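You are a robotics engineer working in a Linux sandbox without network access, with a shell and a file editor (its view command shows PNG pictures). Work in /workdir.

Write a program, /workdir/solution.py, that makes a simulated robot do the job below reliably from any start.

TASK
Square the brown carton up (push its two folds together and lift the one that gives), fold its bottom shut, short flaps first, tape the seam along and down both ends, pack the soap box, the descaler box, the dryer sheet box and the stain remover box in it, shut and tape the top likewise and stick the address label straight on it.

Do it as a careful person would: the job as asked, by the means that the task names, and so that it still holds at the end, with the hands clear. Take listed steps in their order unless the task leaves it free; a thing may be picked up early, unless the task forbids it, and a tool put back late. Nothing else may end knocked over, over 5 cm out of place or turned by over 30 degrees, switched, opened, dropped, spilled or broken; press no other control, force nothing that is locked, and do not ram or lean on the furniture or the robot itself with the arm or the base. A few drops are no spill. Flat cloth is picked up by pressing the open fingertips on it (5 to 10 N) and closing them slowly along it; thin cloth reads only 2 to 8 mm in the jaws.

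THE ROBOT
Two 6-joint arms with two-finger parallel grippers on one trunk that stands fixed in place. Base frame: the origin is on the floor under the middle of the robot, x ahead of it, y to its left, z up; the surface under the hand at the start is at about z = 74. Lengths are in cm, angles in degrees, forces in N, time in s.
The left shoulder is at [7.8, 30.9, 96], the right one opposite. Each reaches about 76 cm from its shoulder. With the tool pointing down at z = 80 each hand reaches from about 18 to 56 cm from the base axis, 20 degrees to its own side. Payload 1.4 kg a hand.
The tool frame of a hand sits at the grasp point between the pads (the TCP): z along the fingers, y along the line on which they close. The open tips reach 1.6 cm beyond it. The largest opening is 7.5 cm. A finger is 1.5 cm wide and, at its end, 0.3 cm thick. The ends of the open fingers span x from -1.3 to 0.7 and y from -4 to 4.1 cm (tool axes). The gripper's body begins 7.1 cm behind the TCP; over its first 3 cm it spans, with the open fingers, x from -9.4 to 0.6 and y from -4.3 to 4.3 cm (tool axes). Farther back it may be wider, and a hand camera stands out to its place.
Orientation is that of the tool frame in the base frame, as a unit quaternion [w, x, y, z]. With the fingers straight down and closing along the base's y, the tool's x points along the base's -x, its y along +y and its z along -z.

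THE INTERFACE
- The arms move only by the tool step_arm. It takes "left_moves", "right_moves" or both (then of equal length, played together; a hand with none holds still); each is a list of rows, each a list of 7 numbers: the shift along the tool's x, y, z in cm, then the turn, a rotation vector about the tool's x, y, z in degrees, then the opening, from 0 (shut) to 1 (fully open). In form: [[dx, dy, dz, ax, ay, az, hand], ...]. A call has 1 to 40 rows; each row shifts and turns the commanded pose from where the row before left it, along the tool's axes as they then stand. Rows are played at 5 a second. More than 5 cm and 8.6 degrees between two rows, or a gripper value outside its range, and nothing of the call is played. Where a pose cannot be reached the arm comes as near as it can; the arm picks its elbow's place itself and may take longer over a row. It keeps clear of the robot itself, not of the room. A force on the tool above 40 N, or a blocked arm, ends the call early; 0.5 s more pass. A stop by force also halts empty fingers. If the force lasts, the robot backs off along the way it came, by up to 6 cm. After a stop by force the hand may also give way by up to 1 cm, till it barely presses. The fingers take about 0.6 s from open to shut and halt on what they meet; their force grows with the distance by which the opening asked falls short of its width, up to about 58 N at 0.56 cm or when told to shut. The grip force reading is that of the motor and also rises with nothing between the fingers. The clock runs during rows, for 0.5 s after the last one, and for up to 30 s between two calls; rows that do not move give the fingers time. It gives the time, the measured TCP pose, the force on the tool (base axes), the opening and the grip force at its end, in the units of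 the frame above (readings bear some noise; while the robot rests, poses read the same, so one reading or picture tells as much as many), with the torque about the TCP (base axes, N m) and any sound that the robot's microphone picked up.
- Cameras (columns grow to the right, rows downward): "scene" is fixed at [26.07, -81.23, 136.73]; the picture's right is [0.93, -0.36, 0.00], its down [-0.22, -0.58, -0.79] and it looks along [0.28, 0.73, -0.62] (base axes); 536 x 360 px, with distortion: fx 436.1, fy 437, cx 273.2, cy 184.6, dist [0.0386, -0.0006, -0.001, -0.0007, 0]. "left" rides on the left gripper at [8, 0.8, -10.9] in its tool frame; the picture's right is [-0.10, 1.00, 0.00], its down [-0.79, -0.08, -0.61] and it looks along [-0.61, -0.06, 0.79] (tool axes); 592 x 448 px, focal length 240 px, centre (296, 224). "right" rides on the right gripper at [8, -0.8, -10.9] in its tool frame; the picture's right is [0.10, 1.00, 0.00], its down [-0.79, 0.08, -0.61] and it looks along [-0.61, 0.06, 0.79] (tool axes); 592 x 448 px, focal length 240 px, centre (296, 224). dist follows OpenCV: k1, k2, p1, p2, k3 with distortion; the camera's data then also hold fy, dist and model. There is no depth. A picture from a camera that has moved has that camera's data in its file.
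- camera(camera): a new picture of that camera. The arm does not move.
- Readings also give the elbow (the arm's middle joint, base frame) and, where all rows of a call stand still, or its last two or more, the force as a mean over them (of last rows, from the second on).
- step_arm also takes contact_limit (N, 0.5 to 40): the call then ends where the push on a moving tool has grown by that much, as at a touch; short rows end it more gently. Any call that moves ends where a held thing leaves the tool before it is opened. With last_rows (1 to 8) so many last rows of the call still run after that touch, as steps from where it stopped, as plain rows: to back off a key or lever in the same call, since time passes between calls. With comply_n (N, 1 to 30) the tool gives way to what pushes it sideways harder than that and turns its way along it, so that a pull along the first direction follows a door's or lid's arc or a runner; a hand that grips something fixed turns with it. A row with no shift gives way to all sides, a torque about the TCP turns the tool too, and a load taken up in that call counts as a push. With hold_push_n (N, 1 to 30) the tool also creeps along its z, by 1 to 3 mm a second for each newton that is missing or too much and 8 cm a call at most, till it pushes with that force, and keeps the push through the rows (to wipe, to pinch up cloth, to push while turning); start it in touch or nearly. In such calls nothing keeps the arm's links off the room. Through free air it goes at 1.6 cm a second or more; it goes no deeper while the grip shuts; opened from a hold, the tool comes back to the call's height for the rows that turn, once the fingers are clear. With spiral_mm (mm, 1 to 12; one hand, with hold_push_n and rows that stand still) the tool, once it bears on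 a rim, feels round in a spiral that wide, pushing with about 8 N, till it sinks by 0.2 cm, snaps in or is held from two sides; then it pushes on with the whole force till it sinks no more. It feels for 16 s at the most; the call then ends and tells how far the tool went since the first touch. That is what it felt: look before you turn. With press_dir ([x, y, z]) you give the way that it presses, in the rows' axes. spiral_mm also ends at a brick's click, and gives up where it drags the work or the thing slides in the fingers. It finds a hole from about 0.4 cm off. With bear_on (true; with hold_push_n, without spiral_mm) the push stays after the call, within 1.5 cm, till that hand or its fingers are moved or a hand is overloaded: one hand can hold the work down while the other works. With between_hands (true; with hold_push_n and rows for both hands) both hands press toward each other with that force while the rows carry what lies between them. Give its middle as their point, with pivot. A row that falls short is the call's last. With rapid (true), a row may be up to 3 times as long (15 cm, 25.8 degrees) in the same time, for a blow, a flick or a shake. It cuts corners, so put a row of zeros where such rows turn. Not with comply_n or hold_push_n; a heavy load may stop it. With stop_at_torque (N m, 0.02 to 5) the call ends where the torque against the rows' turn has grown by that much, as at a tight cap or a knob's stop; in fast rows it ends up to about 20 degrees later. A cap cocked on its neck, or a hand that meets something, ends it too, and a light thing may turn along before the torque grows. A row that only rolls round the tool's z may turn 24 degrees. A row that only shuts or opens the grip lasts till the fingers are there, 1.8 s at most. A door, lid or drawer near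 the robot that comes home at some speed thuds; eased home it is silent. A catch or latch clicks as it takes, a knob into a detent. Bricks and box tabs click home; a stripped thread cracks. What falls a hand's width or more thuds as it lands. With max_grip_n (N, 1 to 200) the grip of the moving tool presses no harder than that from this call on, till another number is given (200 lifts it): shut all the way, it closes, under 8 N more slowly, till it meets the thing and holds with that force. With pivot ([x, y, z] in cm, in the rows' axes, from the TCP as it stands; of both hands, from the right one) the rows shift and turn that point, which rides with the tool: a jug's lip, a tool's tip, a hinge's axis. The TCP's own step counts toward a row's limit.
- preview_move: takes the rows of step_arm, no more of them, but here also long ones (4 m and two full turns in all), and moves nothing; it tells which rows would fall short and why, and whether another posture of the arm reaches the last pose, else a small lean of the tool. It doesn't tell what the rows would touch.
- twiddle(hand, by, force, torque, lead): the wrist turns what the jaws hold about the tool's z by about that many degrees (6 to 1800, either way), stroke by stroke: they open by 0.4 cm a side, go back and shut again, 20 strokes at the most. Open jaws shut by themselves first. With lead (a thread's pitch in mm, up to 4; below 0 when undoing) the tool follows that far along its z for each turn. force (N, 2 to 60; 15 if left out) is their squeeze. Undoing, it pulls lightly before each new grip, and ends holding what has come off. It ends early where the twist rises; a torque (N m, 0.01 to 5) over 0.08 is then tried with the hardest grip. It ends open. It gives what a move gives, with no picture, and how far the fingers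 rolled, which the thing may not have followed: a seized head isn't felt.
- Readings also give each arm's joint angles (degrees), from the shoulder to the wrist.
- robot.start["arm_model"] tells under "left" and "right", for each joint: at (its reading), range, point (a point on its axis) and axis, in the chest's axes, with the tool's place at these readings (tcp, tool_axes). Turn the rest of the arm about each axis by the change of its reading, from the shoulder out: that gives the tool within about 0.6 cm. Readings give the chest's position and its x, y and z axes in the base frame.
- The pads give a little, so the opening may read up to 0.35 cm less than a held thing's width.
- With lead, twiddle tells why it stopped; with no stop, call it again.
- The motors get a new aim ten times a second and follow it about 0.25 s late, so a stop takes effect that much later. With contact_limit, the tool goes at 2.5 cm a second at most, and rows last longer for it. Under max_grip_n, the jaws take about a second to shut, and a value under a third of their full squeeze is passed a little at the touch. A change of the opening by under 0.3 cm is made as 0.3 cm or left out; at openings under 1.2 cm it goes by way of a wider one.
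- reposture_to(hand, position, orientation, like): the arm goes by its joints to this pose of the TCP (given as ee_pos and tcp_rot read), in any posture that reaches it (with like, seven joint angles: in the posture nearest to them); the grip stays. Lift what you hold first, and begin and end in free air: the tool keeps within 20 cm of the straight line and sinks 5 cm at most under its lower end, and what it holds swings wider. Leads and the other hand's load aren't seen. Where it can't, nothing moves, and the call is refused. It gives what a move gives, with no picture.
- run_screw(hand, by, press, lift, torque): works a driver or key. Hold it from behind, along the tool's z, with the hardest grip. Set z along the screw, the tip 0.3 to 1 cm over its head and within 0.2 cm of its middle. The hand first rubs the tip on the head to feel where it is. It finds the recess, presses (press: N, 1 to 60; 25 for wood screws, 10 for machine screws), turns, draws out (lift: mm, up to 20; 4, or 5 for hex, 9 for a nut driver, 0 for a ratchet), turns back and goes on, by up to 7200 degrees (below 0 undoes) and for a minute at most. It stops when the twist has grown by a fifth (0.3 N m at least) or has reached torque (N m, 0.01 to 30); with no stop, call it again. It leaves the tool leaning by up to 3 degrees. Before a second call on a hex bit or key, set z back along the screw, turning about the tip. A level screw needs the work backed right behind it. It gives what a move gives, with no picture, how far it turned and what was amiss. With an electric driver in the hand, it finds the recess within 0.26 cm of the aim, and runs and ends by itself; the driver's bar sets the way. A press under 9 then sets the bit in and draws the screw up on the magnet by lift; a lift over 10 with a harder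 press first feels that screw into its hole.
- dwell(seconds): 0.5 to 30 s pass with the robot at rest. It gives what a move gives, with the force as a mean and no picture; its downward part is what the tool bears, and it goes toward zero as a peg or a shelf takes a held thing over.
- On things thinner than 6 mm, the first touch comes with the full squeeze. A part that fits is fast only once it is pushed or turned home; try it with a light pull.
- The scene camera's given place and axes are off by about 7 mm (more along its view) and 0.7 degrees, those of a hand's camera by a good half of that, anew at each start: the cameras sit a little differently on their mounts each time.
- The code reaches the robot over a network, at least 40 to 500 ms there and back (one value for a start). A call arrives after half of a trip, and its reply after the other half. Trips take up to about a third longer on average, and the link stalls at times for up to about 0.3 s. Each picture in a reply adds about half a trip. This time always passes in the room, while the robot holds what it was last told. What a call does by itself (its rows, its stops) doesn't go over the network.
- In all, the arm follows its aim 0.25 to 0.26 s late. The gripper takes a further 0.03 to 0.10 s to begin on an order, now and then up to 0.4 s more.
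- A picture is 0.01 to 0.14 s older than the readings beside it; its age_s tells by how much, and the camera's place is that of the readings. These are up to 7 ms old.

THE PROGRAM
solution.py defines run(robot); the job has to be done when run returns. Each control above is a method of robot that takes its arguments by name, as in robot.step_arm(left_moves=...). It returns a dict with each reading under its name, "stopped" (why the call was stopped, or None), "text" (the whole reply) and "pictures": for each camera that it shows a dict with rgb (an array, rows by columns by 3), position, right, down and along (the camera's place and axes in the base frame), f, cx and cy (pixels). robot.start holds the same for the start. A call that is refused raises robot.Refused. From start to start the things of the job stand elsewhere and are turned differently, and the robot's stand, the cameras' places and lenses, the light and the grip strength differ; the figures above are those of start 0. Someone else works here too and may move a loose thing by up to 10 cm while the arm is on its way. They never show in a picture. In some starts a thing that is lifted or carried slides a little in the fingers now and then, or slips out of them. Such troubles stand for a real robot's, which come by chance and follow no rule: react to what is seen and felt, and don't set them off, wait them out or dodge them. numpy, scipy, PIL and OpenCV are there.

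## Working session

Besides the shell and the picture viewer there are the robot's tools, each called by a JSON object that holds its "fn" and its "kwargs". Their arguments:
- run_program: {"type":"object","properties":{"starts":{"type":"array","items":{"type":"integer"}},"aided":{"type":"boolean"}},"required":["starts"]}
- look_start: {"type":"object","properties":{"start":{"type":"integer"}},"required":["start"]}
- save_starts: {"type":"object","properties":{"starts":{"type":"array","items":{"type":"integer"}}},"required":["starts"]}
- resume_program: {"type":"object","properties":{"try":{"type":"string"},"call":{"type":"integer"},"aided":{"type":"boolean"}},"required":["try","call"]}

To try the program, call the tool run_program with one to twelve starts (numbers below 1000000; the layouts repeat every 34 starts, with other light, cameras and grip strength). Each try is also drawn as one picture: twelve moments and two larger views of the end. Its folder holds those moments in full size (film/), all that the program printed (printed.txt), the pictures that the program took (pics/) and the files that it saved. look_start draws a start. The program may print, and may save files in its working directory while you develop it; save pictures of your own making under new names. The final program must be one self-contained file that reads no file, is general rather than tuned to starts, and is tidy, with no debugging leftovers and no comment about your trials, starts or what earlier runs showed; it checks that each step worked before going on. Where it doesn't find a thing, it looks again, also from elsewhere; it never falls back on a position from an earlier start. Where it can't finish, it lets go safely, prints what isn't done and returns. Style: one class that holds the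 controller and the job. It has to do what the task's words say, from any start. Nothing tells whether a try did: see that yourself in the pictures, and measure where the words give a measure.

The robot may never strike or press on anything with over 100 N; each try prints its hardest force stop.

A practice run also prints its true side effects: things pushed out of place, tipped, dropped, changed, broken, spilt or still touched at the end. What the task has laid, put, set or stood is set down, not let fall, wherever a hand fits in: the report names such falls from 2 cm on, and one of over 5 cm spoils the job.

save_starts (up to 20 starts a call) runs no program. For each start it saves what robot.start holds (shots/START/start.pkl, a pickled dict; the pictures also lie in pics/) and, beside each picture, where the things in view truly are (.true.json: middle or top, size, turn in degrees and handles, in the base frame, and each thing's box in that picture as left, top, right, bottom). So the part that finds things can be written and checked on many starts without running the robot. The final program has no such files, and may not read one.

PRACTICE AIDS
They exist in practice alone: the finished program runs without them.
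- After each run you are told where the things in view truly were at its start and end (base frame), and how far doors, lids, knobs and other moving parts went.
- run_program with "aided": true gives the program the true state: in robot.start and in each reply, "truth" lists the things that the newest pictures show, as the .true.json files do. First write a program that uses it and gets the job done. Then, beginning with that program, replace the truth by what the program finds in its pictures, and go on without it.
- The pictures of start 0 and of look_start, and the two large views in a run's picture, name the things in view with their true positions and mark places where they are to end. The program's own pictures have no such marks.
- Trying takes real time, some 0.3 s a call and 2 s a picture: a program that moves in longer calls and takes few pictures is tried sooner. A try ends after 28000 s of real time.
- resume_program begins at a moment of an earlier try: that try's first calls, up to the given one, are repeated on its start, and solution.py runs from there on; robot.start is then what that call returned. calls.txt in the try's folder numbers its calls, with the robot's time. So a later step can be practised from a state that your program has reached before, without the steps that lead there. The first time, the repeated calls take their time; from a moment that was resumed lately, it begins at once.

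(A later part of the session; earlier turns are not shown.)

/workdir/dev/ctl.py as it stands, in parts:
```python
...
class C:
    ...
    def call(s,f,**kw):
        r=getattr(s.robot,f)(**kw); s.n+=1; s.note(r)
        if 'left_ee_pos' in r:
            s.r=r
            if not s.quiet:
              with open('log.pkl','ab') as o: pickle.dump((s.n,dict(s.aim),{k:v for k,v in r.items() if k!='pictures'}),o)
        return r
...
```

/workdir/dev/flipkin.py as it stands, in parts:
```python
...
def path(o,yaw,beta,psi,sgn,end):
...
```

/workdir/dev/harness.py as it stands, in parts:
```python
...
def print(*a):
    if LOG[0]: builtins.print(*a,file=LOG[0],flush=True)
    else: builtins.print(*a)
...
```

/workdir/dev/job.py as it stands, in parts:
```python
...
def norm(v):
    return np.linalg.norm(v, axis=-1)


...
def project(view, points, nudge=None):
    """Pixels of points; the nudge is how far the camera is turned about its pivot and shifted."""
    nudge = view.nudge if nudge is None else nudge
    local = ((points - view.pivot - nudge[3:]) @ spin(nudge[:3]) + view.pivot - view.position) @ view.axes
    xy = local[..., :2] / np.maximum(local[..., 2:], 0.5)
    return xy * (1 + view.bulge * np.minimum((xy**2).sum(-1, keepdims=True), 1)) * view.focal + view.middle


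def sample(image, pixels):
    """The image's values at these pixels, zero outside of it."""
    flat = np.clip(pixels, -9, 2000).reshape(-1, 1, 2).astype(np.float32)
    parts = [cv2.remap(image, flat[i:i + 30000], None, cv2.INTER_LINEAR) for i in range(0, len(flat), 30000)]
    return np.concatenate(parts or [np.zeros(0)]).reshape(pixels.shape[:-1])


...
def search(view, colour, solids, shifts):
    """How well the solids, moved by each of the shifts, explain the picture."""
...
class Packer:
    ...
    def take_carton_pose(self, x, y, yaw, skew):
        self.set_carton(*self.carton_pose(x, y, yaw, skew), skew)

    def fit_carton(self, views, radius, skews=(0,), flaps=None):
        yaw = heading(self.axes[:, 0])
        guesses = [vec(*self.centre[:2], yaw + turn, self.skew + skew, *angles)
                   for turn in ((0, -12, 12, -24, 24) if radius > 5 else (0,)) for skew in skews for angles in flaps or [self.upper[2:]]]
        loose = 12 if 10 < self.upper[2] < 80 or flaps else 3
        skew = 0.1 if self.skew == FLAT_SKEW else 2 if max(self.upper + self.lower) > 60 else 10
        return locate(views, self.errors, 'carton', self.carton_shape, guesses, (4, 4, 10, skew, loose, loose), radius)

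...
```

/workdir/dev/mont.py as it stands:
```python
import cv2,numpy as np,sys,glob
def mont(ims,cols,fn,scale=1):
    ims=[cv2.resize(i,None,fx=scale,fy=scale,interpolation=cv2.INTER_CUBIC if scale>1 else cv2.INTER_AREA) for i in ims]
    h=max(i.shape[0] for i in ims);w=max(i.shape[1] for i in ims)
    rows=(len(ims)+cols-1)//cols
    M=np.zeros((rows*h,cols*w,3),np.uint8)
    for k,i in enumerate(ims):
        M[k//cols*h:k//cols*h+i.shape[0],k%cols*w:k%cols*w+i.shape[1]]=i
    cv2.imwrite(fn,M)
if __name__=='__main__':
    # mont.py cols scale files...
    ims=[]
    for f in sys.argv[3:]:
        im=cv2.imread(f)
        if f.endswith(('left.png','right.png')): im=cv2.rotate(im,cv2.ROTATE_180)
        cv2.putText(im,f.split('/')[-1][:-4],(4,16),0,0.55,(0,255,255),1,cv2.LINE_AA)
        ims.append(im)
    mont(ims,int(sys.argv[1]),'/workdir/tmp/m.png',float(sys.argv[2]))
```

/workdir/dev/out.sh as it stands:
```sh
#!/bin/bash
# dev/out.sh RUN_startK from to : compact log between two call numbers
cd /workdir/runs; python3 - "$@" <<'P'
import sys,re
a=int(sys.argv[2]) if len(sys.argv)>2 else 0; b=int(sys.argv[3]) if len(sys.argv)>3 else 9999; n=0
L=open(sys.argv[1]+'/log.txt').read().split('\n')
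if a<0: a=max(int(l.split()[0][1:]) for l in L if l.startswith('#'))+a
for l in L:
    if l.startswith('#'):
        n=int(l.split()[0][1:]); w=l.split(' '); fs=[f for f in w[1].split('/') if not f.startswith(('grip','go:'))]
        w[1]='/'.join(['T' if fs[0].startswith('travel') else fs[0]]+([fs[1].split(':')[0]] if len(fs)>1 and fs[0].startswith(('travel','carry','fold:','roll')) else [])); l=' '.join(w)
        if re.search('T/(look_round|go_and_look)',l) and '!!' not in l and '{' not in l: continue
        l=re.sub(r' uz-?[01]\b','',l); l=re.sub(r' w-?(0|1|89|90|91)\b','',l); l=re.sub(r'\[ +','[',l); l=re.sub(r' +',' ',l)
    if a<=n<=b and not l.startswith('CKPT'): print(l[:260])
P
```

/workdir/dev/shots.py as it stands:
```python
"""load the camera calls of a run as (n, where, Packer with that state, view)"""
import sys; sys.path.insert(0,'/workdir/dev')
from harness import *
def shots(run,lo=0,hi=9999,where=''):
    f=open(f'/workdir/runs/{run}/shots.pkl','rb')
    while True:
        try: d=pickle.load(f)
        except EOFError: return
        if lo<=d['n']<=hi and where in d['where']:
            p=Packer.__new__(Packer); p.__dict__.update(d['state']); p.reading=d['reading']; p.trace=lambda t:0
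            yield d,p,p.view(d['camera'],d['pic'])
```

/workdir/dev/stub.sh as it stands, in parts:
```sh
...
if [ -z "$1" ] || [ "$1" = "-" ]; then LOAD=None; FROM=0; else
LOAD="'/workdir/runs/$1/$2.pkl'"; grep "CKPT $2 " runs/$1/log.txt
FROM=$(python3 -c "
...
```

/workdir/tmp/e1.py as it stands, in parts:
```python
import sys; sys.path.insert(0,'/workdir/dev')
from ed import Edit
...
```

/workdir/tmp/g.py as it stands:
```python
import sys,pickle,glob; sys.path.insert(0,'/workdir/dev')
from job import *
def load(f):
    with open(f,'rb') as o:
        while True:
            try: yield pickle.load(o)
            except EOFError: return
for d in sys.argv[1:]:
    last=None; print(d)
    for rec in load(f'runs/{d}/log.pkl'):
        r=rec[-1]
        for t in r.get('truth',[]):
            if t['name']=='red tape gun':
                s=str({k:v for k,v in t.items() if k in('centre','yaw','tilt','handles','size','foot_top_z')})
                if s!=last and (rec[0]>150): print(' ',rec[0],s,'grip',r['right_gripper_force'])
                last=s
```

{"fn": "run_program", "kwargs": {"starts": [22,0,3], "aided": true}}

```text
start 22: the program ran to its end; ended at 862 s after 499 calls; force stops 0; side effects: parcel gun on the floor; picture: runs/077_start22/film.png
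truly, at the start (base frame, cm): brown carton middle [49.8, -14.7, 74.2], turned -87.0 degrees; soap box middle [40.0, 23.3, 75.6], turned -100.0 degrees; brown carton inside top [45.4, -14.9, 81.8], turned -87.0 degrees; descaler box middle [56.0, 4.8, 76.1], turned 112.0 degrees; dryer sheet box middle [42.9, 5.3, 75.8], turned 142.0 degrees; stain remover box middle [68.8, -19.2, 75.8], turned -118.0 degrees; address label middle [72.8, 7.4, 81.5], turned -65.0 degrees; brown carton front bottom flap middle [41.0, -15.1, 74.2], turned to 0.0 degrees (shut 90.0, open 0.0); brown carton left bottom flap middle [41.2, -12.0, 74.8], turned to 0.0 degrees (shut 90.0, open 0.0); brown carton back bottom flap middle [41.6, -30.0, 75.1], turned to 0.0 degrees (shut 90.0, open 0.0); pump housing middle [47.5, 41.0, 77.2], turned -90.0 degrees; brown carton left wall middle [49.7, -11.6, 74.8], turned to 2.0 degrees (shut 90.0, open 0.0); brown carton back wall middle [50.5, -29.6, 75.1], turned to 178.0 degrees (shut 90.0, open 0.0); brown carton left top flap middle [58.2, -11.3, 74.8], turned to 0.0 degrees (shut 90.0, open 0.0); brown carton front top flap middle [58.7, -14.3, 74.2], turned to 0.0 degrees (shut 90.0, open 0.0); brown carton back top flap middle [59.4, -29.2, 75.1], turned to 0.0 degrees (shut 90.0, open 0.0)
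truly, at the end (base frame, cm): brown carton middle [42.4, -29.8, 89.5], turned -27.0 degrees; soap box middle [39.8, -26.5, 75.9], turned -27.0 degrees; brown carton inside top [44.4, -25.8, 81.9], turned -27.0 degrees; descaler box middle [35.3, -34.7, 76.4], turned -32.0 degrees; dryer sheet box middle [47.1, 12.6, 75.8], turned -151.0 degrees; stain remover box middle [68.9, -19.2, 75.8], turned -118.0 degrees; address label middle [72.8, 7.4, 81.5], turned -65.0 degrees; brown carton front top flap middle [38.4, -37.7, 89.6], turned to -0.6 degrees (shut 90.0, open 0.0); brown carton left top flap middle [28.9, -32.5, 81.9], turned to -1.4 degrees (shut 90.0, open 0.0); brown carton left wall middle [32.8, -24.9, 81.9], turned to 90.2 degrees (shut 90.0, open 0.0); brown carton left bottom flap middle [38.3, -22.5, 81.8], turned to 89.8 degrees (shut 90.0, open 0.0); brown carton front bottom flap middle [44.6, -25.2, 85.7], turned to 90.1 degrees (shut 90.0, open 0.0); brown carton right top flap middle [47.8, -42.0, 81.9], turned to 4.4 degrees (shut 90.0, open 0.0); brown carton back top flap middle [38.3, -37.7, 74.2], turned to -0.0 degrees (shut 90.0, open 0.0); brown carton back bottom flap middle [44.6, -25.2, 78.0], turned to 90.1 degrees (shut 90.0, open 0.0); brown carton right wall middle [51.9, -34.5, 81.8], turned to 90.2 degrees (shut 90.0, open 0.0)
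truly, parts that move: brown carton front bottom flap turns from 90 (shut) to 0 (open) degrees: 0 at the start, -0.6 to 90.3 on the way, 90.1 at the end; brown carton left bottom flap turns from 90 (shut) to 0 (open) degrees: 0 at the start, 0 to 126.4 on the way, 89.8 at the end; brown carton back bottom flap turns from 90 (shut) to 0 (open) degrees: 0 at the start, -1.4 to 90.3 on the way, 90.1 at the end; brown carton left wall turns from 90 (shut) to 0 (open) degrees: 2 at the start, 2 to 135 on the way, 90.2 at the end; brown carton back wall turns from 90 (shut) to 0 (open) degrees: 178 at the start, 45 to 178 on the way, 89.8 at the end; brown carton left top flap turns from 90 (shut) to 0 (open) degrees: 0 at the start, -1.6 to 2.2 on the way, -1.4 at the end; brown carton front top flap turns from 90 (shut) to 0 (open) degrees: 0 at the start, -1.5 to 2.3 on the way, -0.6 at the end; brown carton back top flap turns from 90 (shut) to 0 (open) degrees: 0 at the start, -5.3 to 1.9 on the way, -0 at the end
FAILED pack the carton is not standing as it should

start 0: the program ran to its end; ended at 1497 s after 1012 calls; force stops 0; side effects: none; picture: runs/077_start0/film.png
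truly, at the start (base frame, cm): brown carton middle [52.2, -19.9, 74.2], turned -90.0 degrees; soap box middle [41.6, 1.5, 75.6], turned 46.0 degrees; brown carton inside top [47.8, -19.9, 81.8], turned -90.0 degrees; descaler box middle [49.3, 18.7, 76.1], turned -100.0 degrees; dryer sheet box middle [51.9, 5.2, 75.8], turned -90.0 degrees; stain remover box middle [53.4, -5.3, 75.8], turned 174.0 degrees; address label middle [62.2, 14.0, 81.5], turned -75.0 degrees; pump housing middle [42.5, 41.0, 77.2], turned -90.0 degrees; brown carton left bottom flap middle [43.7, -16.9, 74.8], turned to 0.0 degrees (shut 90.0, open 0.0); brown carton front bottom flap middle [43.3, -19.9, 74.2], turned to 0.0 degrees (shut 90.0, open 0.0); pump gasket middle [49.9, 61.0, 81.3], turned -90.0 degrees; scrap tray middle [54.4, 42.0, 75.2], turned -90.0 degrees; brown carton left wall middle [52.2, -16.9, 74.8], turned to 2.0 degrees (shut 90.0, open 0.0); brown carton back bottom flap middle [43.4, -34.9, 75.1], turned to 0.0 degrees (shut 90.0, open 0.0); brown carton right bottom flap middle [43.8, -37.9, 74.4], turned to -0.0 degrees (shut 90.0, open 0.0); brown carton back wall middle [52.3, -34.9, 75.1], turned to 178.0 degrees (shut 90.0, open 0.0)
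truly, at the end (base frame, cm): brown carton middle [46.6, -21.2, 79.2], turned -90.0 degrees; soap box middle [42.8, -16.0, 76.3], turned 88.0 degrees; descaler box middle [36.4, -16.3, 76.8], turned 91.0 degrees; stain remover box middle [42.3, 0.2, 75.8], turned 132.0 degrees; address label middle [62.2, 14.0, 81.5], turned -75.0 degrees; brown carton left top flap middle [38.9, -10.3, 87.7], turned to -0.2 degrees (shut 90.0, open 0.0); brown carton left wall middle [38.9, -10.4, 79.2], turned to 91.2 degrees (shut 90.0, open 0.0); pump housing middle [42.5, 41.0, 77.2], turned -90.0 degrees; brown carton back top flap middle [31.2, -20.9, 88.1], turned to -0.3 degrees (shut 90.0, open 0.0); brown carton left bottom flap middle [38.8, -14.2, 74.5], turned to 89.7 degrees (shut 90.0, open 0.0); brown carton back wall middle [31.3, -20.9, 79.2], turned to 88.8 degrees (shut 90.0, open 0.0); pump gasket middle [49.9, 61.0, 81.3], turned -90.0 degrees; brown carton back bottom flap middle [35.1, -20.9, 74.2], turned to 90.0 degrees (shut 90.0, open 0.0); brown carton front top flap middle [46.7, -21.2, 88.1], turned to -1.5 degrees (shut 90.0, open 0.0); scrap tray middle [54.4, 42.0, 75.2], turned -90.0 degrees; brown carton right top flap middle [39.0, -31.7, 87.7], turned to 0.0 degrees (shut 90.0, open 0.0)
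truly, parts that move: brown carton left bottom flap turns from 90 (shut) to 0 (open) degrees: 0 at the start, 0 to 127.2 on the way, 89.7 at the end; brown carton front bottom flap turns from 90 (shut) to 0 (open) degrees: 0 at the start, -0.6 to 90.3 on the way, 90.1 at the end; brown carton left wall turns from 90 (shut) to 0 (open) degrees: 2 at the start, 2 to 135 on the way, 91.2 at the end; brown carton back bottom flap turns from 90 (shut) to 0 (open) degrees: 0 at the start, -2.2 to 90.1 on the way, 90 at the end; brown carton right bottom flap turns from 90 (shut) to 0 (open) degrees: -0 at the start, -0 to 118.5 on the way, 89.8 at the end; brown carton back wall turns from 90 (shut) to 0 (open) degrees: 178 at the start, 45 to 178 on the way, 88.8 at the end; brown carton right wall turns from 90 (shut) to 0 (open) degrees: 2 at the start, 2 to 135 on the way, 91.2 at the end; brown carton right top flap turns from 90 (shut) to 0 (open) degrees: -0 at the start, -0 to -0 on the way, 0 at the end
FAILED pack not all boxes could be packed

start 3: the program ran to its end; ended at 736 s after 407 calls; force stops 0; side effects: none; picture: runs/077_start3/film.png
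truly, at the start (base frame, cm): brown carton middle [42.4, -1.5, 74.2], turned -90.0 degrees; soap box middle [29.6, 16.2, 75.6], turned 169.0 degrees; brown carton inside top [37.9, -1.5, 81.8], turned -90.0 degrees; descaler box middle [44.7, 35.2, 76.1], turned 68.0 degrees; dryer sheet box middle [46.5, 22.9, 75.8], turned 116.0 degrees; stain remover box middle [57.9, 13.4, 75.8], turned -13.0 degrees; address label middle [56.9, 25.5, 81.5], turned -90.0 degrees; brown carton back bottom flap middle [33.5, -16.5, 75.1], turned to 0.0 degrees (shut 90.0, open 0.0); brown carton front bottom flap middle [33.5, -1.5, 74.2], turned to 0.0 degrees (shut 90.0, open 0.0); brown carton left bottom flap middle [33.9, 1.5, 74.8], turned to 0.0 degrees (shut 90.0, open 0.0); brown carton right bottom flap middle [33.9, -19.5, 74.4], turned to -0.0 degrees (shut 90.0, open 0.0); brown carton back wall middle [42.4, -16.5, 75.1], turned to 178.0 degrees (shut 90.0, open 0.0); brown carton left wall middle [42.4, 1.5, 74.8], turned to 2.0 degrees (shut 90.0, open 0.0); brown carton right wall middle [42.4, -19.5, 74.4], turned to 2.0 degrees (shut 90.0, open 0.0); brown carton back top flap middle [51.3, -16.5, 75.1], turned to 0.0 degrees (shut 90.0, open 0.0); brown carton front top flap middle [51.3, -1.5, 74.2], turned to 0.0 degrees (shut 90.0, open 0.0)
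truly, at the end (base frame, cm): brown carton middle [39.9, -22.3, 86.6], turned -49.0 degrees; brown carton inside top [45.6, -17.3, 91.1], turned -49.0 degrees; descaler box middle [44.7, 35.2, 76.1], turned 68.0 degrees; stain remover box middle [57.9, 13.4, 75.8], turned -13.0 degrees; address label middle [56.9, 25.5, 81.5], turned -90.0 degrees; brown carton right bottom flap middle [50.2, -22.5, 91.3], turned to 90.0 degrees (shut 90.0, open 0.0); brown carton right wall middle [52.7, -25.4, 86.6], turned to 89.7 degrees (shut 90.0, open 0.0); brown carton left bottom flap middle [41.2, -12.1, 91.3], turned to 90.0 degrees (shut 90.0, open 0.0); brown carton left wall middle [38.7, -9.3, 86.6], turned to 89.7 degrees (shut 90.0, open 0.0); brown carton front bottom flap middle [42.7, -19.8, 91.7], turned to 90.2 degrees (shut 90.0, open 0.0); brown carton back bottom flap middle [48.6, -14.8, 91.7], turned to 90.3 degrees (shut 90.0, open 0.0); brown carton back wall middle [51.5, -12.3, 86.6], turned to 90.3 degrees (shut 90.0, open 0.0); brown carton right top flap middle [52.7, -25.3, 78.2], turned to 0.4 degrees (shut 90.0, open 0.0); red tape gun middle [44.4, -46.6, 76.9], turned -128.0 degrees; brown carton left top flap middle [38.7, -9.3, 78.2], turned to 1.0 degrees (shut 90.0, open 0.0); brown carton front top flap middle [39.9, -22.3, 77.8], turned to 0.4 degrees (shut 90.0, open 0.0)
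truly, parts that move: brown carton back bottom flap turns from 90 (shut) to 0 (open) degrees: 0 at the start, -1.7 to 90.3 on the way, 90.3 at the end; brown carton front bottom flap turns from 90 (shut) to 0 (open) degrees: 0 at the start, -1 to 90.3 on the way, 90.2 at the end; brown carton left bottom flap turns from 90 (shut) to 0 (open) degrees: 0 at the start, -0.1 to 131.8 on the way, 90 at the end; brown carton right bottom flap turns from 90 (shut) to 0 (open) degrees: -0 at the start, -0 to 114.6 on the way, 90 at the end; brown carton back wall turns from 90 (shut) to 0 (open) degrees: 178 at the start, 45 to 178 on the way, 90.3 at the end; brown carton left wall turns from 90 (shut) to 0 (open) degrees: 2 at the start, 2 to 135 on the way, 89.7 at the end; brown carton right wall turns from 90 (shut) to 0 (open) degrees: 2 at the start, 2 to 135 on the way, 89.7 at the end; brown carton back top flap turns from 90 (shut) to 0 (open) degrees: 0 at the start, -2.9 to 1.8 on the way, 1.8 at the end
FAILED tape the tape does not cover the seam and both ends
```

```bash
cd /workdir; cat > dev/sum.sh <<'P'
#!/bin/bash
# dev/sum.sh RUN : stage starts, troubles and stops of every start of a run
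for d in /workdir/runs/$1_start*; do echo "--- ${d##*/}"; python3 - $d <<'Q'
import sys,re
n=0;o=[]
for l in open(sys.argv[1]+'/log.txt'):
    l=re.sub(r' +',' ',l.strip())
    if l.startswith('#'):
        n=int(l.split()[0][1:])
        m=re.search(r"'stopped': '(.*?)[:(]? *(\(the read|$)",l)
        if m: o.append(f"\n  #{n} {l.split()[1][:40]} STOP {l.split('stopped in')[-1][:70]}\n")
    elif l.startswith('=='): o.append(f'{l[3:]}@{n}')
    elif re.match('FAILED|TROUBLE|tape \[|lies',l): o.append(f'\n  #{n} {l[:110]}\n')
print(re.sub(r'\n \n','\n',' '.join(o)))
Q
done
P
chmod +x dev/sum.sh; dev/sum.sh 077; for r in runs/077_start*; do grep -B14 -m1 "== bring_to" $r/log.txt | grep open_tube | tail -1 | grep -o "sk-\?[0-9]*"; for q in $r ${r/077/075}; do grep -m1 hand_over_far $q/log.txt | grep -o " sk.*"; done; done
```

```text
--- 077_start0
survey@0 clear_space@7 square_up@48 bring_to_work_spot@64 stand_up@77 fold_flaps@91 turn_for_taping@154 fold_near_flap@157 shut_far_flap@170 tape@180 
  #238 tape [1. 1. 0.6] bare [0. 0. 0.]
  #243 tape [1. 1. 0.8] bare [0. 0. 0.]
 turn_over@243 
  #275 lies 0 0 q0.85 [1. 1.]
 pack@275 
  #1012 FAILED pack not all boxes could be packed

--- 077_start22
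survey@0 clear_space@7 square_up@37 bring_to_work_spot@53 stand_up@66 fold_flaps@80 turn_for_taping@144 fold_near_flap@147 shut_far_flap@160 tape@170 
  #227 tape [1. 1. 0.] bare [0. 0. 0.2]
  #232 tape [1. 1. 0.] bare [0. 0. 1.]
  #265 TROUBLE the left arm has no clear way to [ 48. -11. 95.]
  #281 tape [1. 1. 0.] bare [0. 0. 0.]
  #286 tape [1. 1. 0.] bare [0. 0. 0.]
  #291 tape [1. 1. 1.] bare [0. 0. 0.]
 turn_over@291 
  #323 lies 0 0 q0.61 [0. 0.]
  #323 lies 0 90 q0.46 [0. 0.]
  #323 lies -90 0 q0.88 [1. 0.]
  #323 lies -90 90 q0.87 [0. 0.]
  #341 lies 0 0 q0.50 [0. 0.]
  #341 lies 0 90 q0.35 [0. 0.]
  #341 lies -90 0 q0.83 [1. 0.8]
  #359 lies 0 0 q0.84 [1. 1.]
 pack@359 
  #483 put_in:1761/fetch:1727/pack:1774 STOP  row 9 (right hand)': 'the arm was blocked; the commanded pose is now 
  #496 FAILED pack the carton is not standing as it should

--- 077_start3
survey@0 clear_space@7 square_up@7 bring_to_work_spot@26 stand_up@39 fold_flaps@53 turn_for_taping@117 fold_near_flap@120 shut_far_flap@133 tape@143 
  #205 tape [1. 1. 0.] bare [0. 0. 1.]
  #210 tape [1. 1. 0.] bare [0. 0. 1.]
  #267 tape [1. 1. 0.2] bare [0. 0. 0.8]
  #272 tape [1. 1. 0.2] bare [0. 0. 0.8]
  #331 tape [1. 1. 0.2] bare [0. 0. 0.8]
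  #336 tape [1. 1. 0.2] bare [0. 0. 0.8]
  #399 tape [1. 1. 0.] bare [0. 0. 1.]
  #404 tape [1. 1. 0.2] bare [0. 0. 0.8]
  #404 FAILED tape the tape does not cover the seam and both ends

sk3
 sk3 lB77 
 sk3 lB66 
sk3
 sk3 lB76 
 sk4 lB60 
sk1
 sk3 lB80 
 sk3 lB66 <stdin>:10: SyntaxWarning: invalid escape sequence '\['
<stdin>:10: SyntaxWarning: invalid escape sequence '\['
<stdin>:10: SyntaxWarning: invalid escape sequence '\['
```

```bash
cd /workdir; sed -i "s/re.match('FAILED/re.match(r'FAILED/" dev/sum.sh; cat > dev/pic.py <<'P'
"""dev/pic.py cols scale RUN:call[,call...] ... : montage of the program's pictures by the log's call numbers (or lo-hi ranges, with /camera)"""
import sys,pickle,cv2; sys.path.insert(0,'/workdir/dev')
from mont import mont
ims=[]
for a in sys.argv[3:]:
    run,sel=a.split(':'); sel,_,cam=sel.partition('/'); R=[[int(x) for x in s.split('-')] for s in sel.split(',')]
    f=open(f'/workdir/runs/{run}/shots.pkl','rb')
    while True:
        try: d=pickle.load(f)
        except EOFError: break
        if any(r[0]<=d['n']<=r[-1] for r in R) and d['camera'][0] in (cam or 'lrs'):
            im=d['pic']['rgb'][...,::-1].copy()
            if d['camera']!='scene': im=cv2.rotate(im,cv2.ROTATE_180)
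            cv2.putText(im,f"{run[4:]} {d['n']} {d['camera']}",(4,16),0,0.55,(0,255,255),1,cv2.LINE_AA); ims.append(im)
mont(ims[:12],int(sys.argv[1]),'/workdir/tmp/m.png',float(sys.argv[2]))
P
python dev/pic.py 3 0.8 077_start3:203-210/r 077_start22:225-232/r 077_start0:236-238/r 077_start22:289-291/r; dev/out.sh 077_start3 143 178 | cut -c1-170
```

```text
#143 shut_far_flap:1304 R[41.7 -28. 98.2] e0.2 F2 g0.00 C[43.3 -19.3 86.6] y130 sk-0 bB88 
== tape
       gun way 2:[ 46.9 -53.3 251.3] 0:[ 43.4 -49.8 231.3]
#144 T/grasp_gun R[38.4 -44.4 85. ] e0.4 F1 g7.50 C[43.3 -19.3 86.6] y130 sk-0 bB88 
   saw gun moved [ 0.6 -0.7 -1.8] err [-0.3  0.3  1.4] q0.78
#147 reach:478 R[39.4 -44.6 80. ] e0.3 F3 g7.50 C[43.2 -19.3 86.6] y130 sk-0 bB88 
#148 reach:478 R[39.9 -44.7 75.1] e0.3 F2 g7.50 C[43.2 -19.3 86.6] y130 sk-0 bB88 
#149 grasp_gun:1394 R[39.8 -44.6 75.1] e0.3 F2 g2.18 C[43.2 -19.4 86.6] y130 sk-0 bB88 
#150 bring_gun:1426 R[48.3 -41.8 75.2] e1.1 F3 g2.18 C[43.7 -19.4 86.6] y132 sk0 bB88 
#151 lay_gun_down:1410 R[48.2 -41.6 75.1] e0.3 F4 g2.18 C[43.7 -19.4 86.6] y132 sk0 bB88 
#152 release_gun:1406 R[48.2 -41.7 75.1] e0.3 F0 g7.50 C[43.7 -19.4 86.6] y132 sk0 bB88 
#153 release_gun:1407 R[48.2 -40.7 81.5] e0.6 F2 g7.50 C[43.7 -19.4 86.6] y132 sk0 bB88 
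       gun way 0:[ 43.4 -49.8 231.3]
#154 T/grasp_gun R[47.1 -44.8 85.5] e0.3 F4 g7.50 C[43.6 -19.4 86.6] y133 sk0 bB88 
   saw gun moved [ 0.1 -0.6  1.9] err [0.  0.2 1.2] q0.86
#157 reach:478 R[47.4 -44.7 80.1] e0.7 F3 g7.49 C[43.6 -19.4 86.6] y133 sk0 bB88 
#158 reach:478 R[47.4 -44.7 79.9] e1.2 F3 g7.49 C[43.6 -19.4 86.6] y133 sk0 bB88 
#159 reach:478 R[47.4 -44.7 79.8] e1.6 F5 g7.48 C[43.6 -19.4 86.6] y133 sk0 bB88 
#160 reach:478 R[46.4 -44.9 74.6] e0.5 F2 g7.50 C[43.6 -19.4 86.6] y133 sk0 bB88 
#161 reach:478 R[46.7 -45.5 74.9] e0.5 F1 g7.50 C[43.6 -19.4 86.6] y133 sk0 bB88 
#162 grasp_gun:1394 R[46.7 -45.5 74.9] e0.5 F2 g2.18 C[43.6 -19.4 86.6] y133 sk0 bB88 
#163 bring_gun:1426 R[45.9 -42.5 77.8] e1.5 F6 g2.18 C[43.6 -19.4 86.6] y133 sk0 
#164 take_gun:1449 R[45.9 -42.6 79.5] e2.2 F7 g2.18 C[43.6 -19.4 86.6] y133 sk0 
#165 T/take_gun R[54.8 -32. 105.4] e3.8 F5 g2.18 C[43.6 -19.4 86.6] y133 sk0 
   saw carton: moved [0.4 0.1 0. ] err [-0.5  0.1 -0.2] yaw -0.2 skew -0.3 flaps [97.1 97.4] q0.94
#168 roll:1467/tape_seam R[53.6 -27.8 105.5] e3.7 F4 g2.18 C[43.6 -19.4 86.6] y133 sk0 
#169 roll:1467/tape_seam R[52.5 -26.9 105.7] e3.9 F7 g2.18 C[43.6 -19.5 86.6] y133 sk0 {'heard': 'rip'}
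#170 roll:1467/tape_seam R[51.8 -25.8 106.9] e3.8 F7 g2.18 C[43.6 -19.5 86.6] y133 sk0 {'heard': 'rip'}
#171 roll:1467/tape_seam R[50.9 -24.8 108.4] e3.6 F9 g2.18 C[43.6 -19.5 86.6] y133 sk0 
#172 roll:1467/tape_seam R[50.5 -24.7 108.9] e3.6 F4 g2.18 C[43.6 -19.5 86.6] y132 sk0 
#173 roll:1467/tape_seam R[49.6 -23.5 111.6] e4.6 F5 g2.18 C[43.6 -19.5 86.6] y132 sk0 
#174 roll:1467/tape_seam R[48.1 -21.8 112.2] e4.1 F4 g2.18 C[43.6 -19.5 86.6] y132 sk0 
#175 roll:1467/tape_seam R[47.9 -21.8 111.6] e4.3 F4 g2.18 C[43.6 -19.5 86.6] y132 sk0 
#176 roll:1467/tape_seam R[47.7 -21.7 111.2] e0.3 F2 g2.18 C[43.6 -19.5 86.6] y132 sk0 {'heard': 'rip'}
#177 roll:1467/tape_seam R[46.7 -20.5 111. ] e1.9 F4 g2.18 C[43.6 -19.5 86.6] y132 sk0 
#178 roll:1467/tape_seam R[46.4 -19.9 111. ] e1.9 F2 g2.18 C[43.6 -19.5 86.6] y132 sk0 {'heard': 'rip'}
```

View /workdir/tmp/m.png

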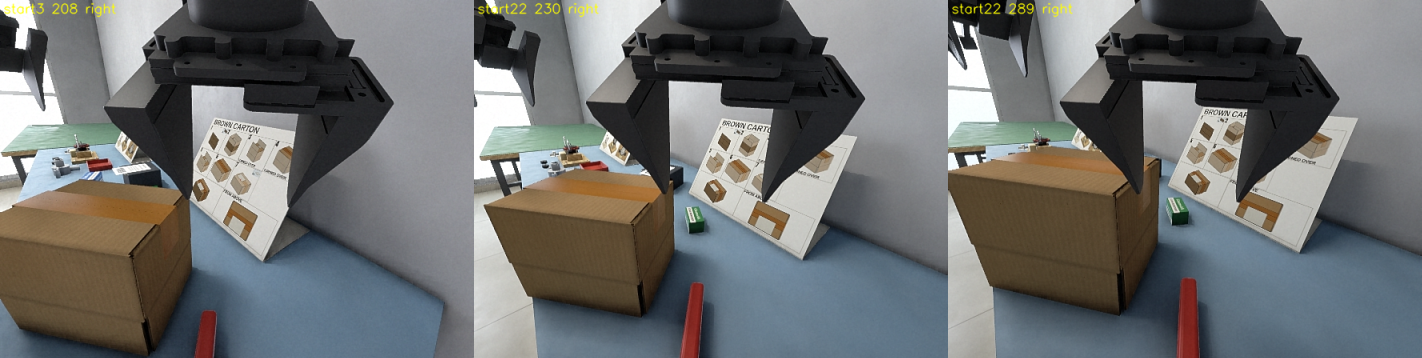

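```bash
cd /workdir; export OMP_NUM_THREADS=1 OPENBLAS_NUM_THREADS=1; cat > tmp/t1.py <<'P'
import sys; sys.path.insert(0,'/workdir/dev')
from shots import *
np.set_printoptions(precision=2)
ims=[]
for run,lo,hi in (('077_start3',202,210),('077_start22',224,232),('077_start0',235,243)):
    A=list(shots(run,lo,hi,'see_tape'))
    for S in (A[:3],A[3:6]):
        p=S[-1][1]; views=[s[2] for s in S]
        fit=p.fit_carton(views,4,(0,),[SHUT[2:]]); p.take_carton_pose(*fit.values[:4])
        pts=p.centre+(vec(*[vec(-(HALF_LONG+.2),0,HALF_HIGH-w) for w in (1,2,3)])[:,None]+np.arange(-5,5.1,1.25)[:,None]*Y)@p.axes.T
        for v,s_ in zip(fit.views,S):
            s=v.position-pts.mean((0,1)); c=-s@p.axes[:,0]/norm(s)
            if c>0.1:
                f=lambda pl: sample(np.float32(pl),project(v,pts)).mean(0)
                print(run[4:],v.camera,v.position.round(),'cos%.2f'%c,'sat',f(v.saturation),'light',f(v.light)-f(v.light)[0],'open %.1f'%f(v.open).mean())
                g=p.centre+vec(*[[(-HALF_LONG-.2,y,HALF_HIGH-w) for y in np.arange(8,-8,-.08)] for w in np.arange(-1,9,.08)])@p.axes.T
                px=project(v,g).astype(np.float32); ims.append(cv2.remap(s_[0]['pic']['rgb'][...,::-1].copy(),px,None,cv2.INTER_LINEAR))
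from mont import mont
mont(ims,5,'/workdir/tmp/m.png',1.2)
P
python tmp/t1.py; dev/out.sh 077_start22 232 270 | cut -c1-190 | grep -v "roll:\|reach:"
```

```text
start3 right [ 44. -50. 107.] cos0.42 sat [0.51 0.51 0.61 0.59 0.62 0.56 0.54 0.54 0.52] light [ 0.   -0.02  0.02  0.08  0.04  0.05 -0.04 -0.09 -0.06] open 1.0
   saw carton: moved [ 0.1 -0.1  0. ] err [ 0.1 -0.4 -0.2] yaw 0.2 skew -0.1 flaps [93.5 90.1] q0.84
       tape [1. 1. 0.] bare [0. 0. 1.]
       gun way 0:[ 43.7 -52.3 224.7]
#236 T/grasp_gun R[46.6 -45.4 81.4] e0.4 F2 g7.49 C[46.7 -20.5 86.6] y129 sk0 
   saw gun moved [0.4 0.2 1.2] err [ 0.2 -0.1  0.9] q0.85
#241 grasp_gun:1394 R[47.5 -44.6 74.7] e0.4 F2 g2.20 C[46.7 -20.4 86.6] y129 sk0 
#242 bring_gun:1426 R[46.9 -44.8 76.6] e2.9 F4 g2.20 C[46.7 -20.4 86.6] y129 sk0 
#243 take_gun:1449 R[46.9 -44.9 79.2] e2.7 F6 g2.20 C[46.7 -20.4 86.6] y129 sk0 
#244 T/take_gun R[59.2 -33. 105.1] e4.3 F5 g2.20 C[46.7 -20.4 86.6] y129 sk-0 
#245 T/hold_long_flaps L[42. -14.5 101.3] e0.4 F7 g7.45 C[46.7 -20.4 86.6] y129 sk-0 
#246 press_long_flaps:1310 L[42. -14.5 99.4] e0.4 F2 g7.45 C[46.7 -20.4 86.6] y129 sk-0 
#248 press_long_flaps:1314 L[42.7 -15.4 95. ] e0.3 F0 g7.45 C[46.7 -20.4 86.6] y129 sk-0 
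#249 press_long_flaps:1314 L[42.1 -15.1 92.9] e1.2 F3 g7.42 C[46.7 -20.4 86.6] y129 sk-0 
#250 press_long_flaps:1314 L[41.9 -15.3 92.6] e4.9 F9 g6.37 C[46.9 -20.3 86.6] y129 sk0 
#251 press_long_flaps:1314 L[42. -15.4 92.3] e11.4 F20 g3.49 C[47.4 -20.1 86.6] y127 sk-0 
   saw carton: moved [0.7 0.4 0. ] err [ 0.1 -0.3 -0.2] yaw 0.1 skew -0.3 flaps [99.7 94. ] q0.89
#265 tape_seam:1506 L[38.9 -5.6 94.4] e0.4 F3 g0.00 C[47.4 -20.1 86.6] y127 sk-0 
       TROUBLE the left arm has no clear way to [ 48. -11.  95.]
#266 T/put_gun_down R[51.6 -46.4 90.1] e2.3 F5 g2.20 C[47.4 -20.1 86.6] y127 sk-0 {'heard': 'rip, snap'}
#267 T/put_gun_down R[47.1 -45.1 79.7] e2.3 F6 g2.20 C[47.4 -20.1 86.6] y127 sk-0 
#268 lay_gun_down:1410 R[47.3 -44.9 74.7] e0.3 F1 g2.20 C[47.4 -20.1 86.6] y127 sk-0 
#269 release_gun:1406 R[47.2 -44.9 74.7] e0.4 F2 g7.49 C[47.4 -20.1 86.6] y127 sk-0 
#270 release_gun:1407 R[49. -43.5 81.3] e0.3 F1 g7.49 C[47.4 -20.1 86.6] y127 sk-0 !!right margin 0 [-7. 70.5 34.4 87.8 15.3 -48.6] Traceback (most recent call last):
  File "/workdir/tmp/t1.py", line 8, in <module>
    p=S[-1][1]; views=[s[2] for s in S]
      ~^^^^
IndexError: list index out of range
```

View /workdir/tmp/m.png

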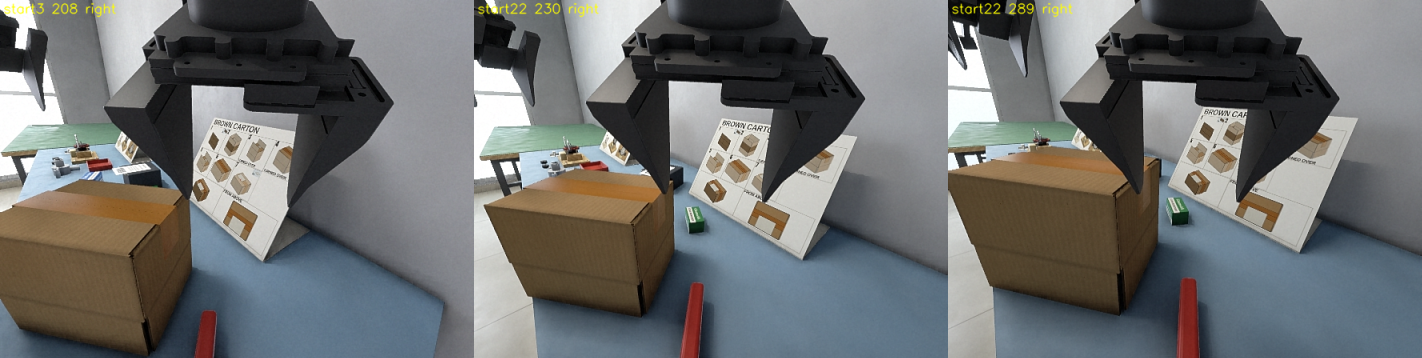

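```bash
cd /workdir; dev/out.sh 077_start22 292 359 | cut -c1-175 | sed -E 's/ g0.0[0-9]//g; s/carry:[0-9]*\///' | grep -v "^ *low\|lies\|see_tape"; python tmp/g.py 077_start22 2>/dev/null | tail -8
```

```text
#295 T/carry L[38.4 -8.1 89.6] e0.5 F2 C[47. -19.9 86.6] y126 sk-0 
#296 T/carry R[55. -33. 83.9] e5.6 F5 C[47. -19.9 86.6] y126 sk-0 
#297 shift L[40.6 -11. 85.7] e1.3 F3 R[52.6 -29.9 79.7] e6.1 F5 C[47.1 -20. 86.7] y126 sk-0 
#298 shift L[40.8 -11.3 86. ] e3.8 F6 R[52.9 -29.5 81.1] e7.4 F7 C[47.6 -19.7 87.4] y128 uz-3 w-92 sk-0 rt10 
#299 shift L[40.6 -11.3 85.9] e4.2 F6 R[53. -29.5 81.9] e7.4 F7 C[47.3 -19.7 87.8] y129 uz-5 w-92 sk-0 rt11 
#300 shift L[43. -10.1 87. ] e3.0 F7 R[48.9 -31.1 81.5] e7.6 F7 C[47.4 -20.1 87.9] y112 w-101 sk-0 rt11 
#301 shift L[45.4 -10.2 87.1] e2.5 F7 R[44.4 -31.8 81.5] e7.7 F7 C[46.5 -20.9 87.9] y94 w-101 sk-0 rt10 
#302 shift L[45.5 -10.3 86.4] e2.5 F7 R[44.6 -32. 81.1] e7.5 F6 C[46.2 -21. 87.6] y93 w-96 sk-0 rt10 
#303 shift L[45.2 -5.6 88.9] e0.4 F1 R[43.4 -36.6 83.1] e6.4 F1 C[45.2 -20.8 86.6] y91 sk-0 
   saw carton: moved [ 0.2 -0.   0. ] err [ 0.  -0.3 -0.2] yaw 0.5 skew 0.7 flaps [90.3 89.5] q0.86
#309 T/carry L[45.1 -5.4 86.4] e0.4 F4 C[45.2 -20.8 86.6] y90 sk-0 
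#310 T/carry R[44.3 -36.9 80.6] e5.9 F3 C[45.2 -20.8 86.6] y91 sk-0 
#311 turn_over L[44.9 -10.1 83.1] e0.6 F2 R[44. -32.3 77. ] e5.8 F0 C[45.1 -21.1 86.6] y91 sk-0 
#312 turn_over L[45.1 -10.4 83.4] e1.4 F3 R[44.1 -32.1 78.2] e6.8 F3 C[45.5 -21.2 87.2] y91 w-92 sk-0 rt8 
#313 turn_over L[45.2 -11. 84. ] e2.4 F6 R[44.4 -31.7 78.2] e7.1 F5 C[46.1 -21.8 87.3] y92 w-95 sk-0 rt15 
#314 turn_over L[45. -10.9 84.8] e2.4 F6 R[44.8 -31.8 80.2] e7.3 F5 C[47.2 -21.4 88.4] y96 w-104 sk-0 rt16 
#315 turn_over L[45. -10.8 86.2] e2.4 F6 R[45. -31.8 82.6] e7.1 F4 C[49.7 -20.8 88.8] y101 w-128 sk-0 rt16 
#316 turn_over L[44.5 -12.3 89.7] e0.3 F2 R[44.4 -29.7 86.3] e6.0 F2 C[58.5 -21.2 81.9] y98 w-180 sk-0 rt3 
#317 turn_over L[44.6 -12.4 89.5] e0.3 F1 R[44.4 -29.7 86.3] e6.0 F2 C[58.5 -21.2 81.9] y98 w180 sk-0 rt3 
#318 turn_over L[44.8 -12.9 86.7] e0.7 F4 R[44.6 -29.9 83.5] e5.8 F1 C[59.5 -21.4 81.9] y100 w-180 sk-0 rt3 
#319 turn_over L[44.9 -12.8 84.9] e0.7 F1 R[44.7 -29.9 81.3] e6.0 F1 C[59.5 -21.5 81.9] y100 w180 sk-0 rt3 
#320 turn_over L[44.9 -12.4 83.2] e0.4 F1 R[44.5 -29.8 80.5] e5.7 F1 C[59.5 -21.5 81.9] y100 w180 sk-0 rt3 
#321 turn_over L[45.1 -5.7 86.5] e0.6 F0 R[43.5 -36.6 80.9] e6.3 F2 C[59.5 -21.5 81.9] y100 w180 sk-0 rt3 
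   saw carton: moved [14.6 -0.6  2.4] err [ 0.1 -0.1 -0. ] yaw 0.1 skew -0.2 flaps [91.4 91. ] q0.88
#327 T/carry L[53.2 -7.2 85.9] e0.3 F2 C[59.5 -21.4 81.9] y100 w-180 sk-0 rt3 
#328 T/carry R[58.2 -38.6 83.1] e2.8 F10 C[59.5 -21.5 81.9] y100 w-180 sk-0 rt3 
#329 turn_over L[54. -10.7 81.9] e1.7 F4 R[58.8 -35.3 83.7] e3.7 F24 C[59.7 -20.9 81.9] y98 w-180 sk-0 rt3 
#330 turn_over L[53.6 -11.8 82.4] e2.0 F4 R[58.5 -33.4 83.8] e3.9 F24 C[60. -21.4 81.9] y103 w-180 sk-0 rt4 
#331 turn_over L[53.4 -12. 82.4] e3.7 F5 R[58.4 -33.3 83.5] e5.6 F29 C[59.9 -21.5 81.9] y103 w-180 sk-0 rt4 
#332 turn_over L[51.2 -11. 83.9] e4.2 F5 R[52.1 -32.6 79.7] e4.4 F10 C[55.7 -21.7 82.7] y92 uz5 w180 sk-0 rt4 
#333 turn_over L[49.4 -11.5 87.9] e2.5 F5 R[47.6 -32.3 80.6] e7.6 F4 C[52.4 -22.3 84.2] y84 uz14 w-180 sk-0 rt4 
#334 turn_over L[44.7 -10.6 89. ] e2.2 F6 R[44.1 -32.2 84.9] e7.8 F5 C[48.4 -20.8 83.5] y88 uz9 w-180 sk-0 rt4 
#335 turn_over L[44.8 -10.6 88.9] e2.2 F6 R[44.7 -32.2 85.3] e7.5 F6 C[48.7 -20.9 83.5] y89 uz9 w179 sk-0 rt4 
#336 turn_over L[44.8 -10.5 86.1] e2.3 F6 R[45.1 -32.3 82.6] e7.1 F6 C[48.9 -21.2 82.2] y90 w-180 sk-0 rt4 
#337 turn_over L[45.1 -10.5 84.7] e2.2 F7 R[45.3 -32.4 80.7] e7.1 F5 C[49.2 -21.3 81.9] y90 w-180 sk-0 rt4 
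#338 turn_over L[45. -10.5 83.2] e1.9 F4 R[45.2 -32.4 80.1] e6.6 F5 C[49.1 -21.2 81.9] y90 w-180 sk-0 rt4 
#339 turn_over L[45. -5.7 86.4] e0.6 F1 R[43.6 -36.4 80.9] e6.3 F2 C[48.9 -21. 81.9] y89 w-180 sk-0 rt4 
   saw carton: moved [ 3.8 -0.3  2.4] err [-0.  -0.3 -0. ] yaw -0.0 skew 0.6 flaps [ 0.9 -0.3] q0.83
#345 T/carry L[45.8 -5.7 85.6] e0.6 F2 C[48.9 -21. 81.9] y89 w180 sk-0 rt4 
#346 T/carry R[43.8 -37.4 79.6] e6.1 F1 C[48.9 -21. 81.9] y89 w180 sk-0 rt4 
#347 turn_over L[45. -10.4 82.3] e0.6 F1 R[43.2 -32.5 76.1] e6.0 F3 C[48.9 -21.3 81.9] y89 w180 sk-0 rt4 {'heard': 'thud, thud'}
#348 turn_over L[45.1 -10.5 82.3] e1.6 F4 R[43.6 -32.4 77.7] e6.6 F3 C[49.5 -21.3 82.7] y91 uz2 w175 sk-0 rt4 
#349 turn_over L[45.2 -10.8 82.5] e3.0 F6 R[44. -32.3 77.8] e6.9 F6 C[49.8 -21.7 83.4] y91 uz7 w174 sk-0 rt8 
#350 turn_over L[44.8 -10.6 83.8] e3.5 F6 R[44.7 -32.2 80.3] e7.2 F6 C[50.8 -21. 84. ] y94 uz5 w160 sk-0 rt8 
#351 turn_over L[45.3 -11. 87.7] e2.1 F5 R[44.8 -32.2 82.3] e7.5 F6 C[51.5 -21.3 85.5] y93 uz13 w145 sk-0 rt8 
#352 turn_over L[44.9 -10.5 88.7] e2.3 F7 R[45. -32. 85.3] e7.3 F5 C[49.3 -20. 81.4] y91 uz12 sk-0 rt8 
#353 turn_over L[44.9 -10.5 88.8] e2.3 F7 R[45. -32. 85.4] e7.3 F5 C[49.3 -20. 81.5] y91 uz13 sk-0 rt8 
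#354 turn_over L[45.1 -10.2 86.4] e2.4 F6 R[45.8 -32. 83.7] e5.9 F6 C[49.9 -20.3 80.3] y92 uz6 sk-0 rt4 
#355 turn_over L[45.2 -9.4 84.1] e3.3 F9 R[45.9 -31.2 83.7] e4.0 F11 C[49.9 -19.9 79.2] y92 sk-0 rt4 
#356 turn_over L[45.2 -9.4 84.1] e3.0 F13 R[45.8 -31.3 83.6] e3.2 F16 C[49.9 -19.9 79.2] y92 sk-0 rt4 
#357 turn_over L[45.1 -5.8 86.6] e0.5 F1 R[43.5 -36.5 81.1] e6.2 F2 C[50. -20.1 79.2] y92 sk-0 rt4 
   saw carton: moved [5.  0.7 0. ] err [-0.  -0.1  0.2] yaw 0.8 skew 0.2 flaps [-0.2  2.3] q0.84
== pack
  265 {'centre': [48.9, -23.4, 108.0], 'size': [30.7, 12.5, 5.8], 'yaw': -53.0, 'tilt': 90, 'foot_top_z': [91.4, 124.5], 'handles': [[45.4, -18.7, 115.5]]} grip 51.1
  266 {'centre': [49.0, -50.1, 92.3], 'size': [30.7, 12.5, 5.8], 'yaw': -134.0, 'tilt': 20, 'foot_top_z': [85.8, 98.7], 'handles': [[54.3, -42.2, 92.7]]} grip 50.9
  267 {'centre': [45.4, -49.1, 81.9], 'size': [30.7, 12.5, 5.8], 'yaw': -135.0, 'tilt': 0, 'foot_top_z': [78.9, 84.8], 'handles': [[50.8, -41.3, 81.8]]} grip 51.3
  268 {'centre': [45.5, -49.0, 76.9], 'size': [30.7, 12.5, 5.8], 'yaw': -135.0, 'tilt': 0, 'foot_top_z': [74.0, 79.9], 'handles': [[50.9, -41.2, 76.9]]} grip 51.4
  269 {'centre': [45.5, -49.0, 76.9], 'size': [30.7, 12.5, 5.8], 'yaw': -135.0, 'tilt': 0, 'foot_top_z': [74.0, 79.8], 'handles': [[50.9, -41.2, 76.9]]} grip 0.1
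  328 {'centre': [46.1, -48.9, 76.9], 'size': [30.7, 12.5, 5.8], 'yaw': -134.0, 'tilt': 0, 'foot_top_z': [74.0, 79.8], 'handles': [[51.4, -41.0, 76.9]]} grip 39.3
  334 {'centre': [37.1, -43.2, 76.9], 'size': [30.7, 12.5, 5.8], 'yaw': -145.0, 'tilt': 0, 'foot_top_z': [74.0, 79.8], 'handles': [[43.8, -36.4, 76.9]]} grip 39.6
  339 {'centre': [37.1, -43.2, 76.9], 'size': [30.7, 12.5, 5.8], 'yaw': -146.0, 'tilt': 0, 'foot_top_z': [74.0, 79.8], 'handles': [[43.9, -36.5, 76.9]]} grip 39.5
```

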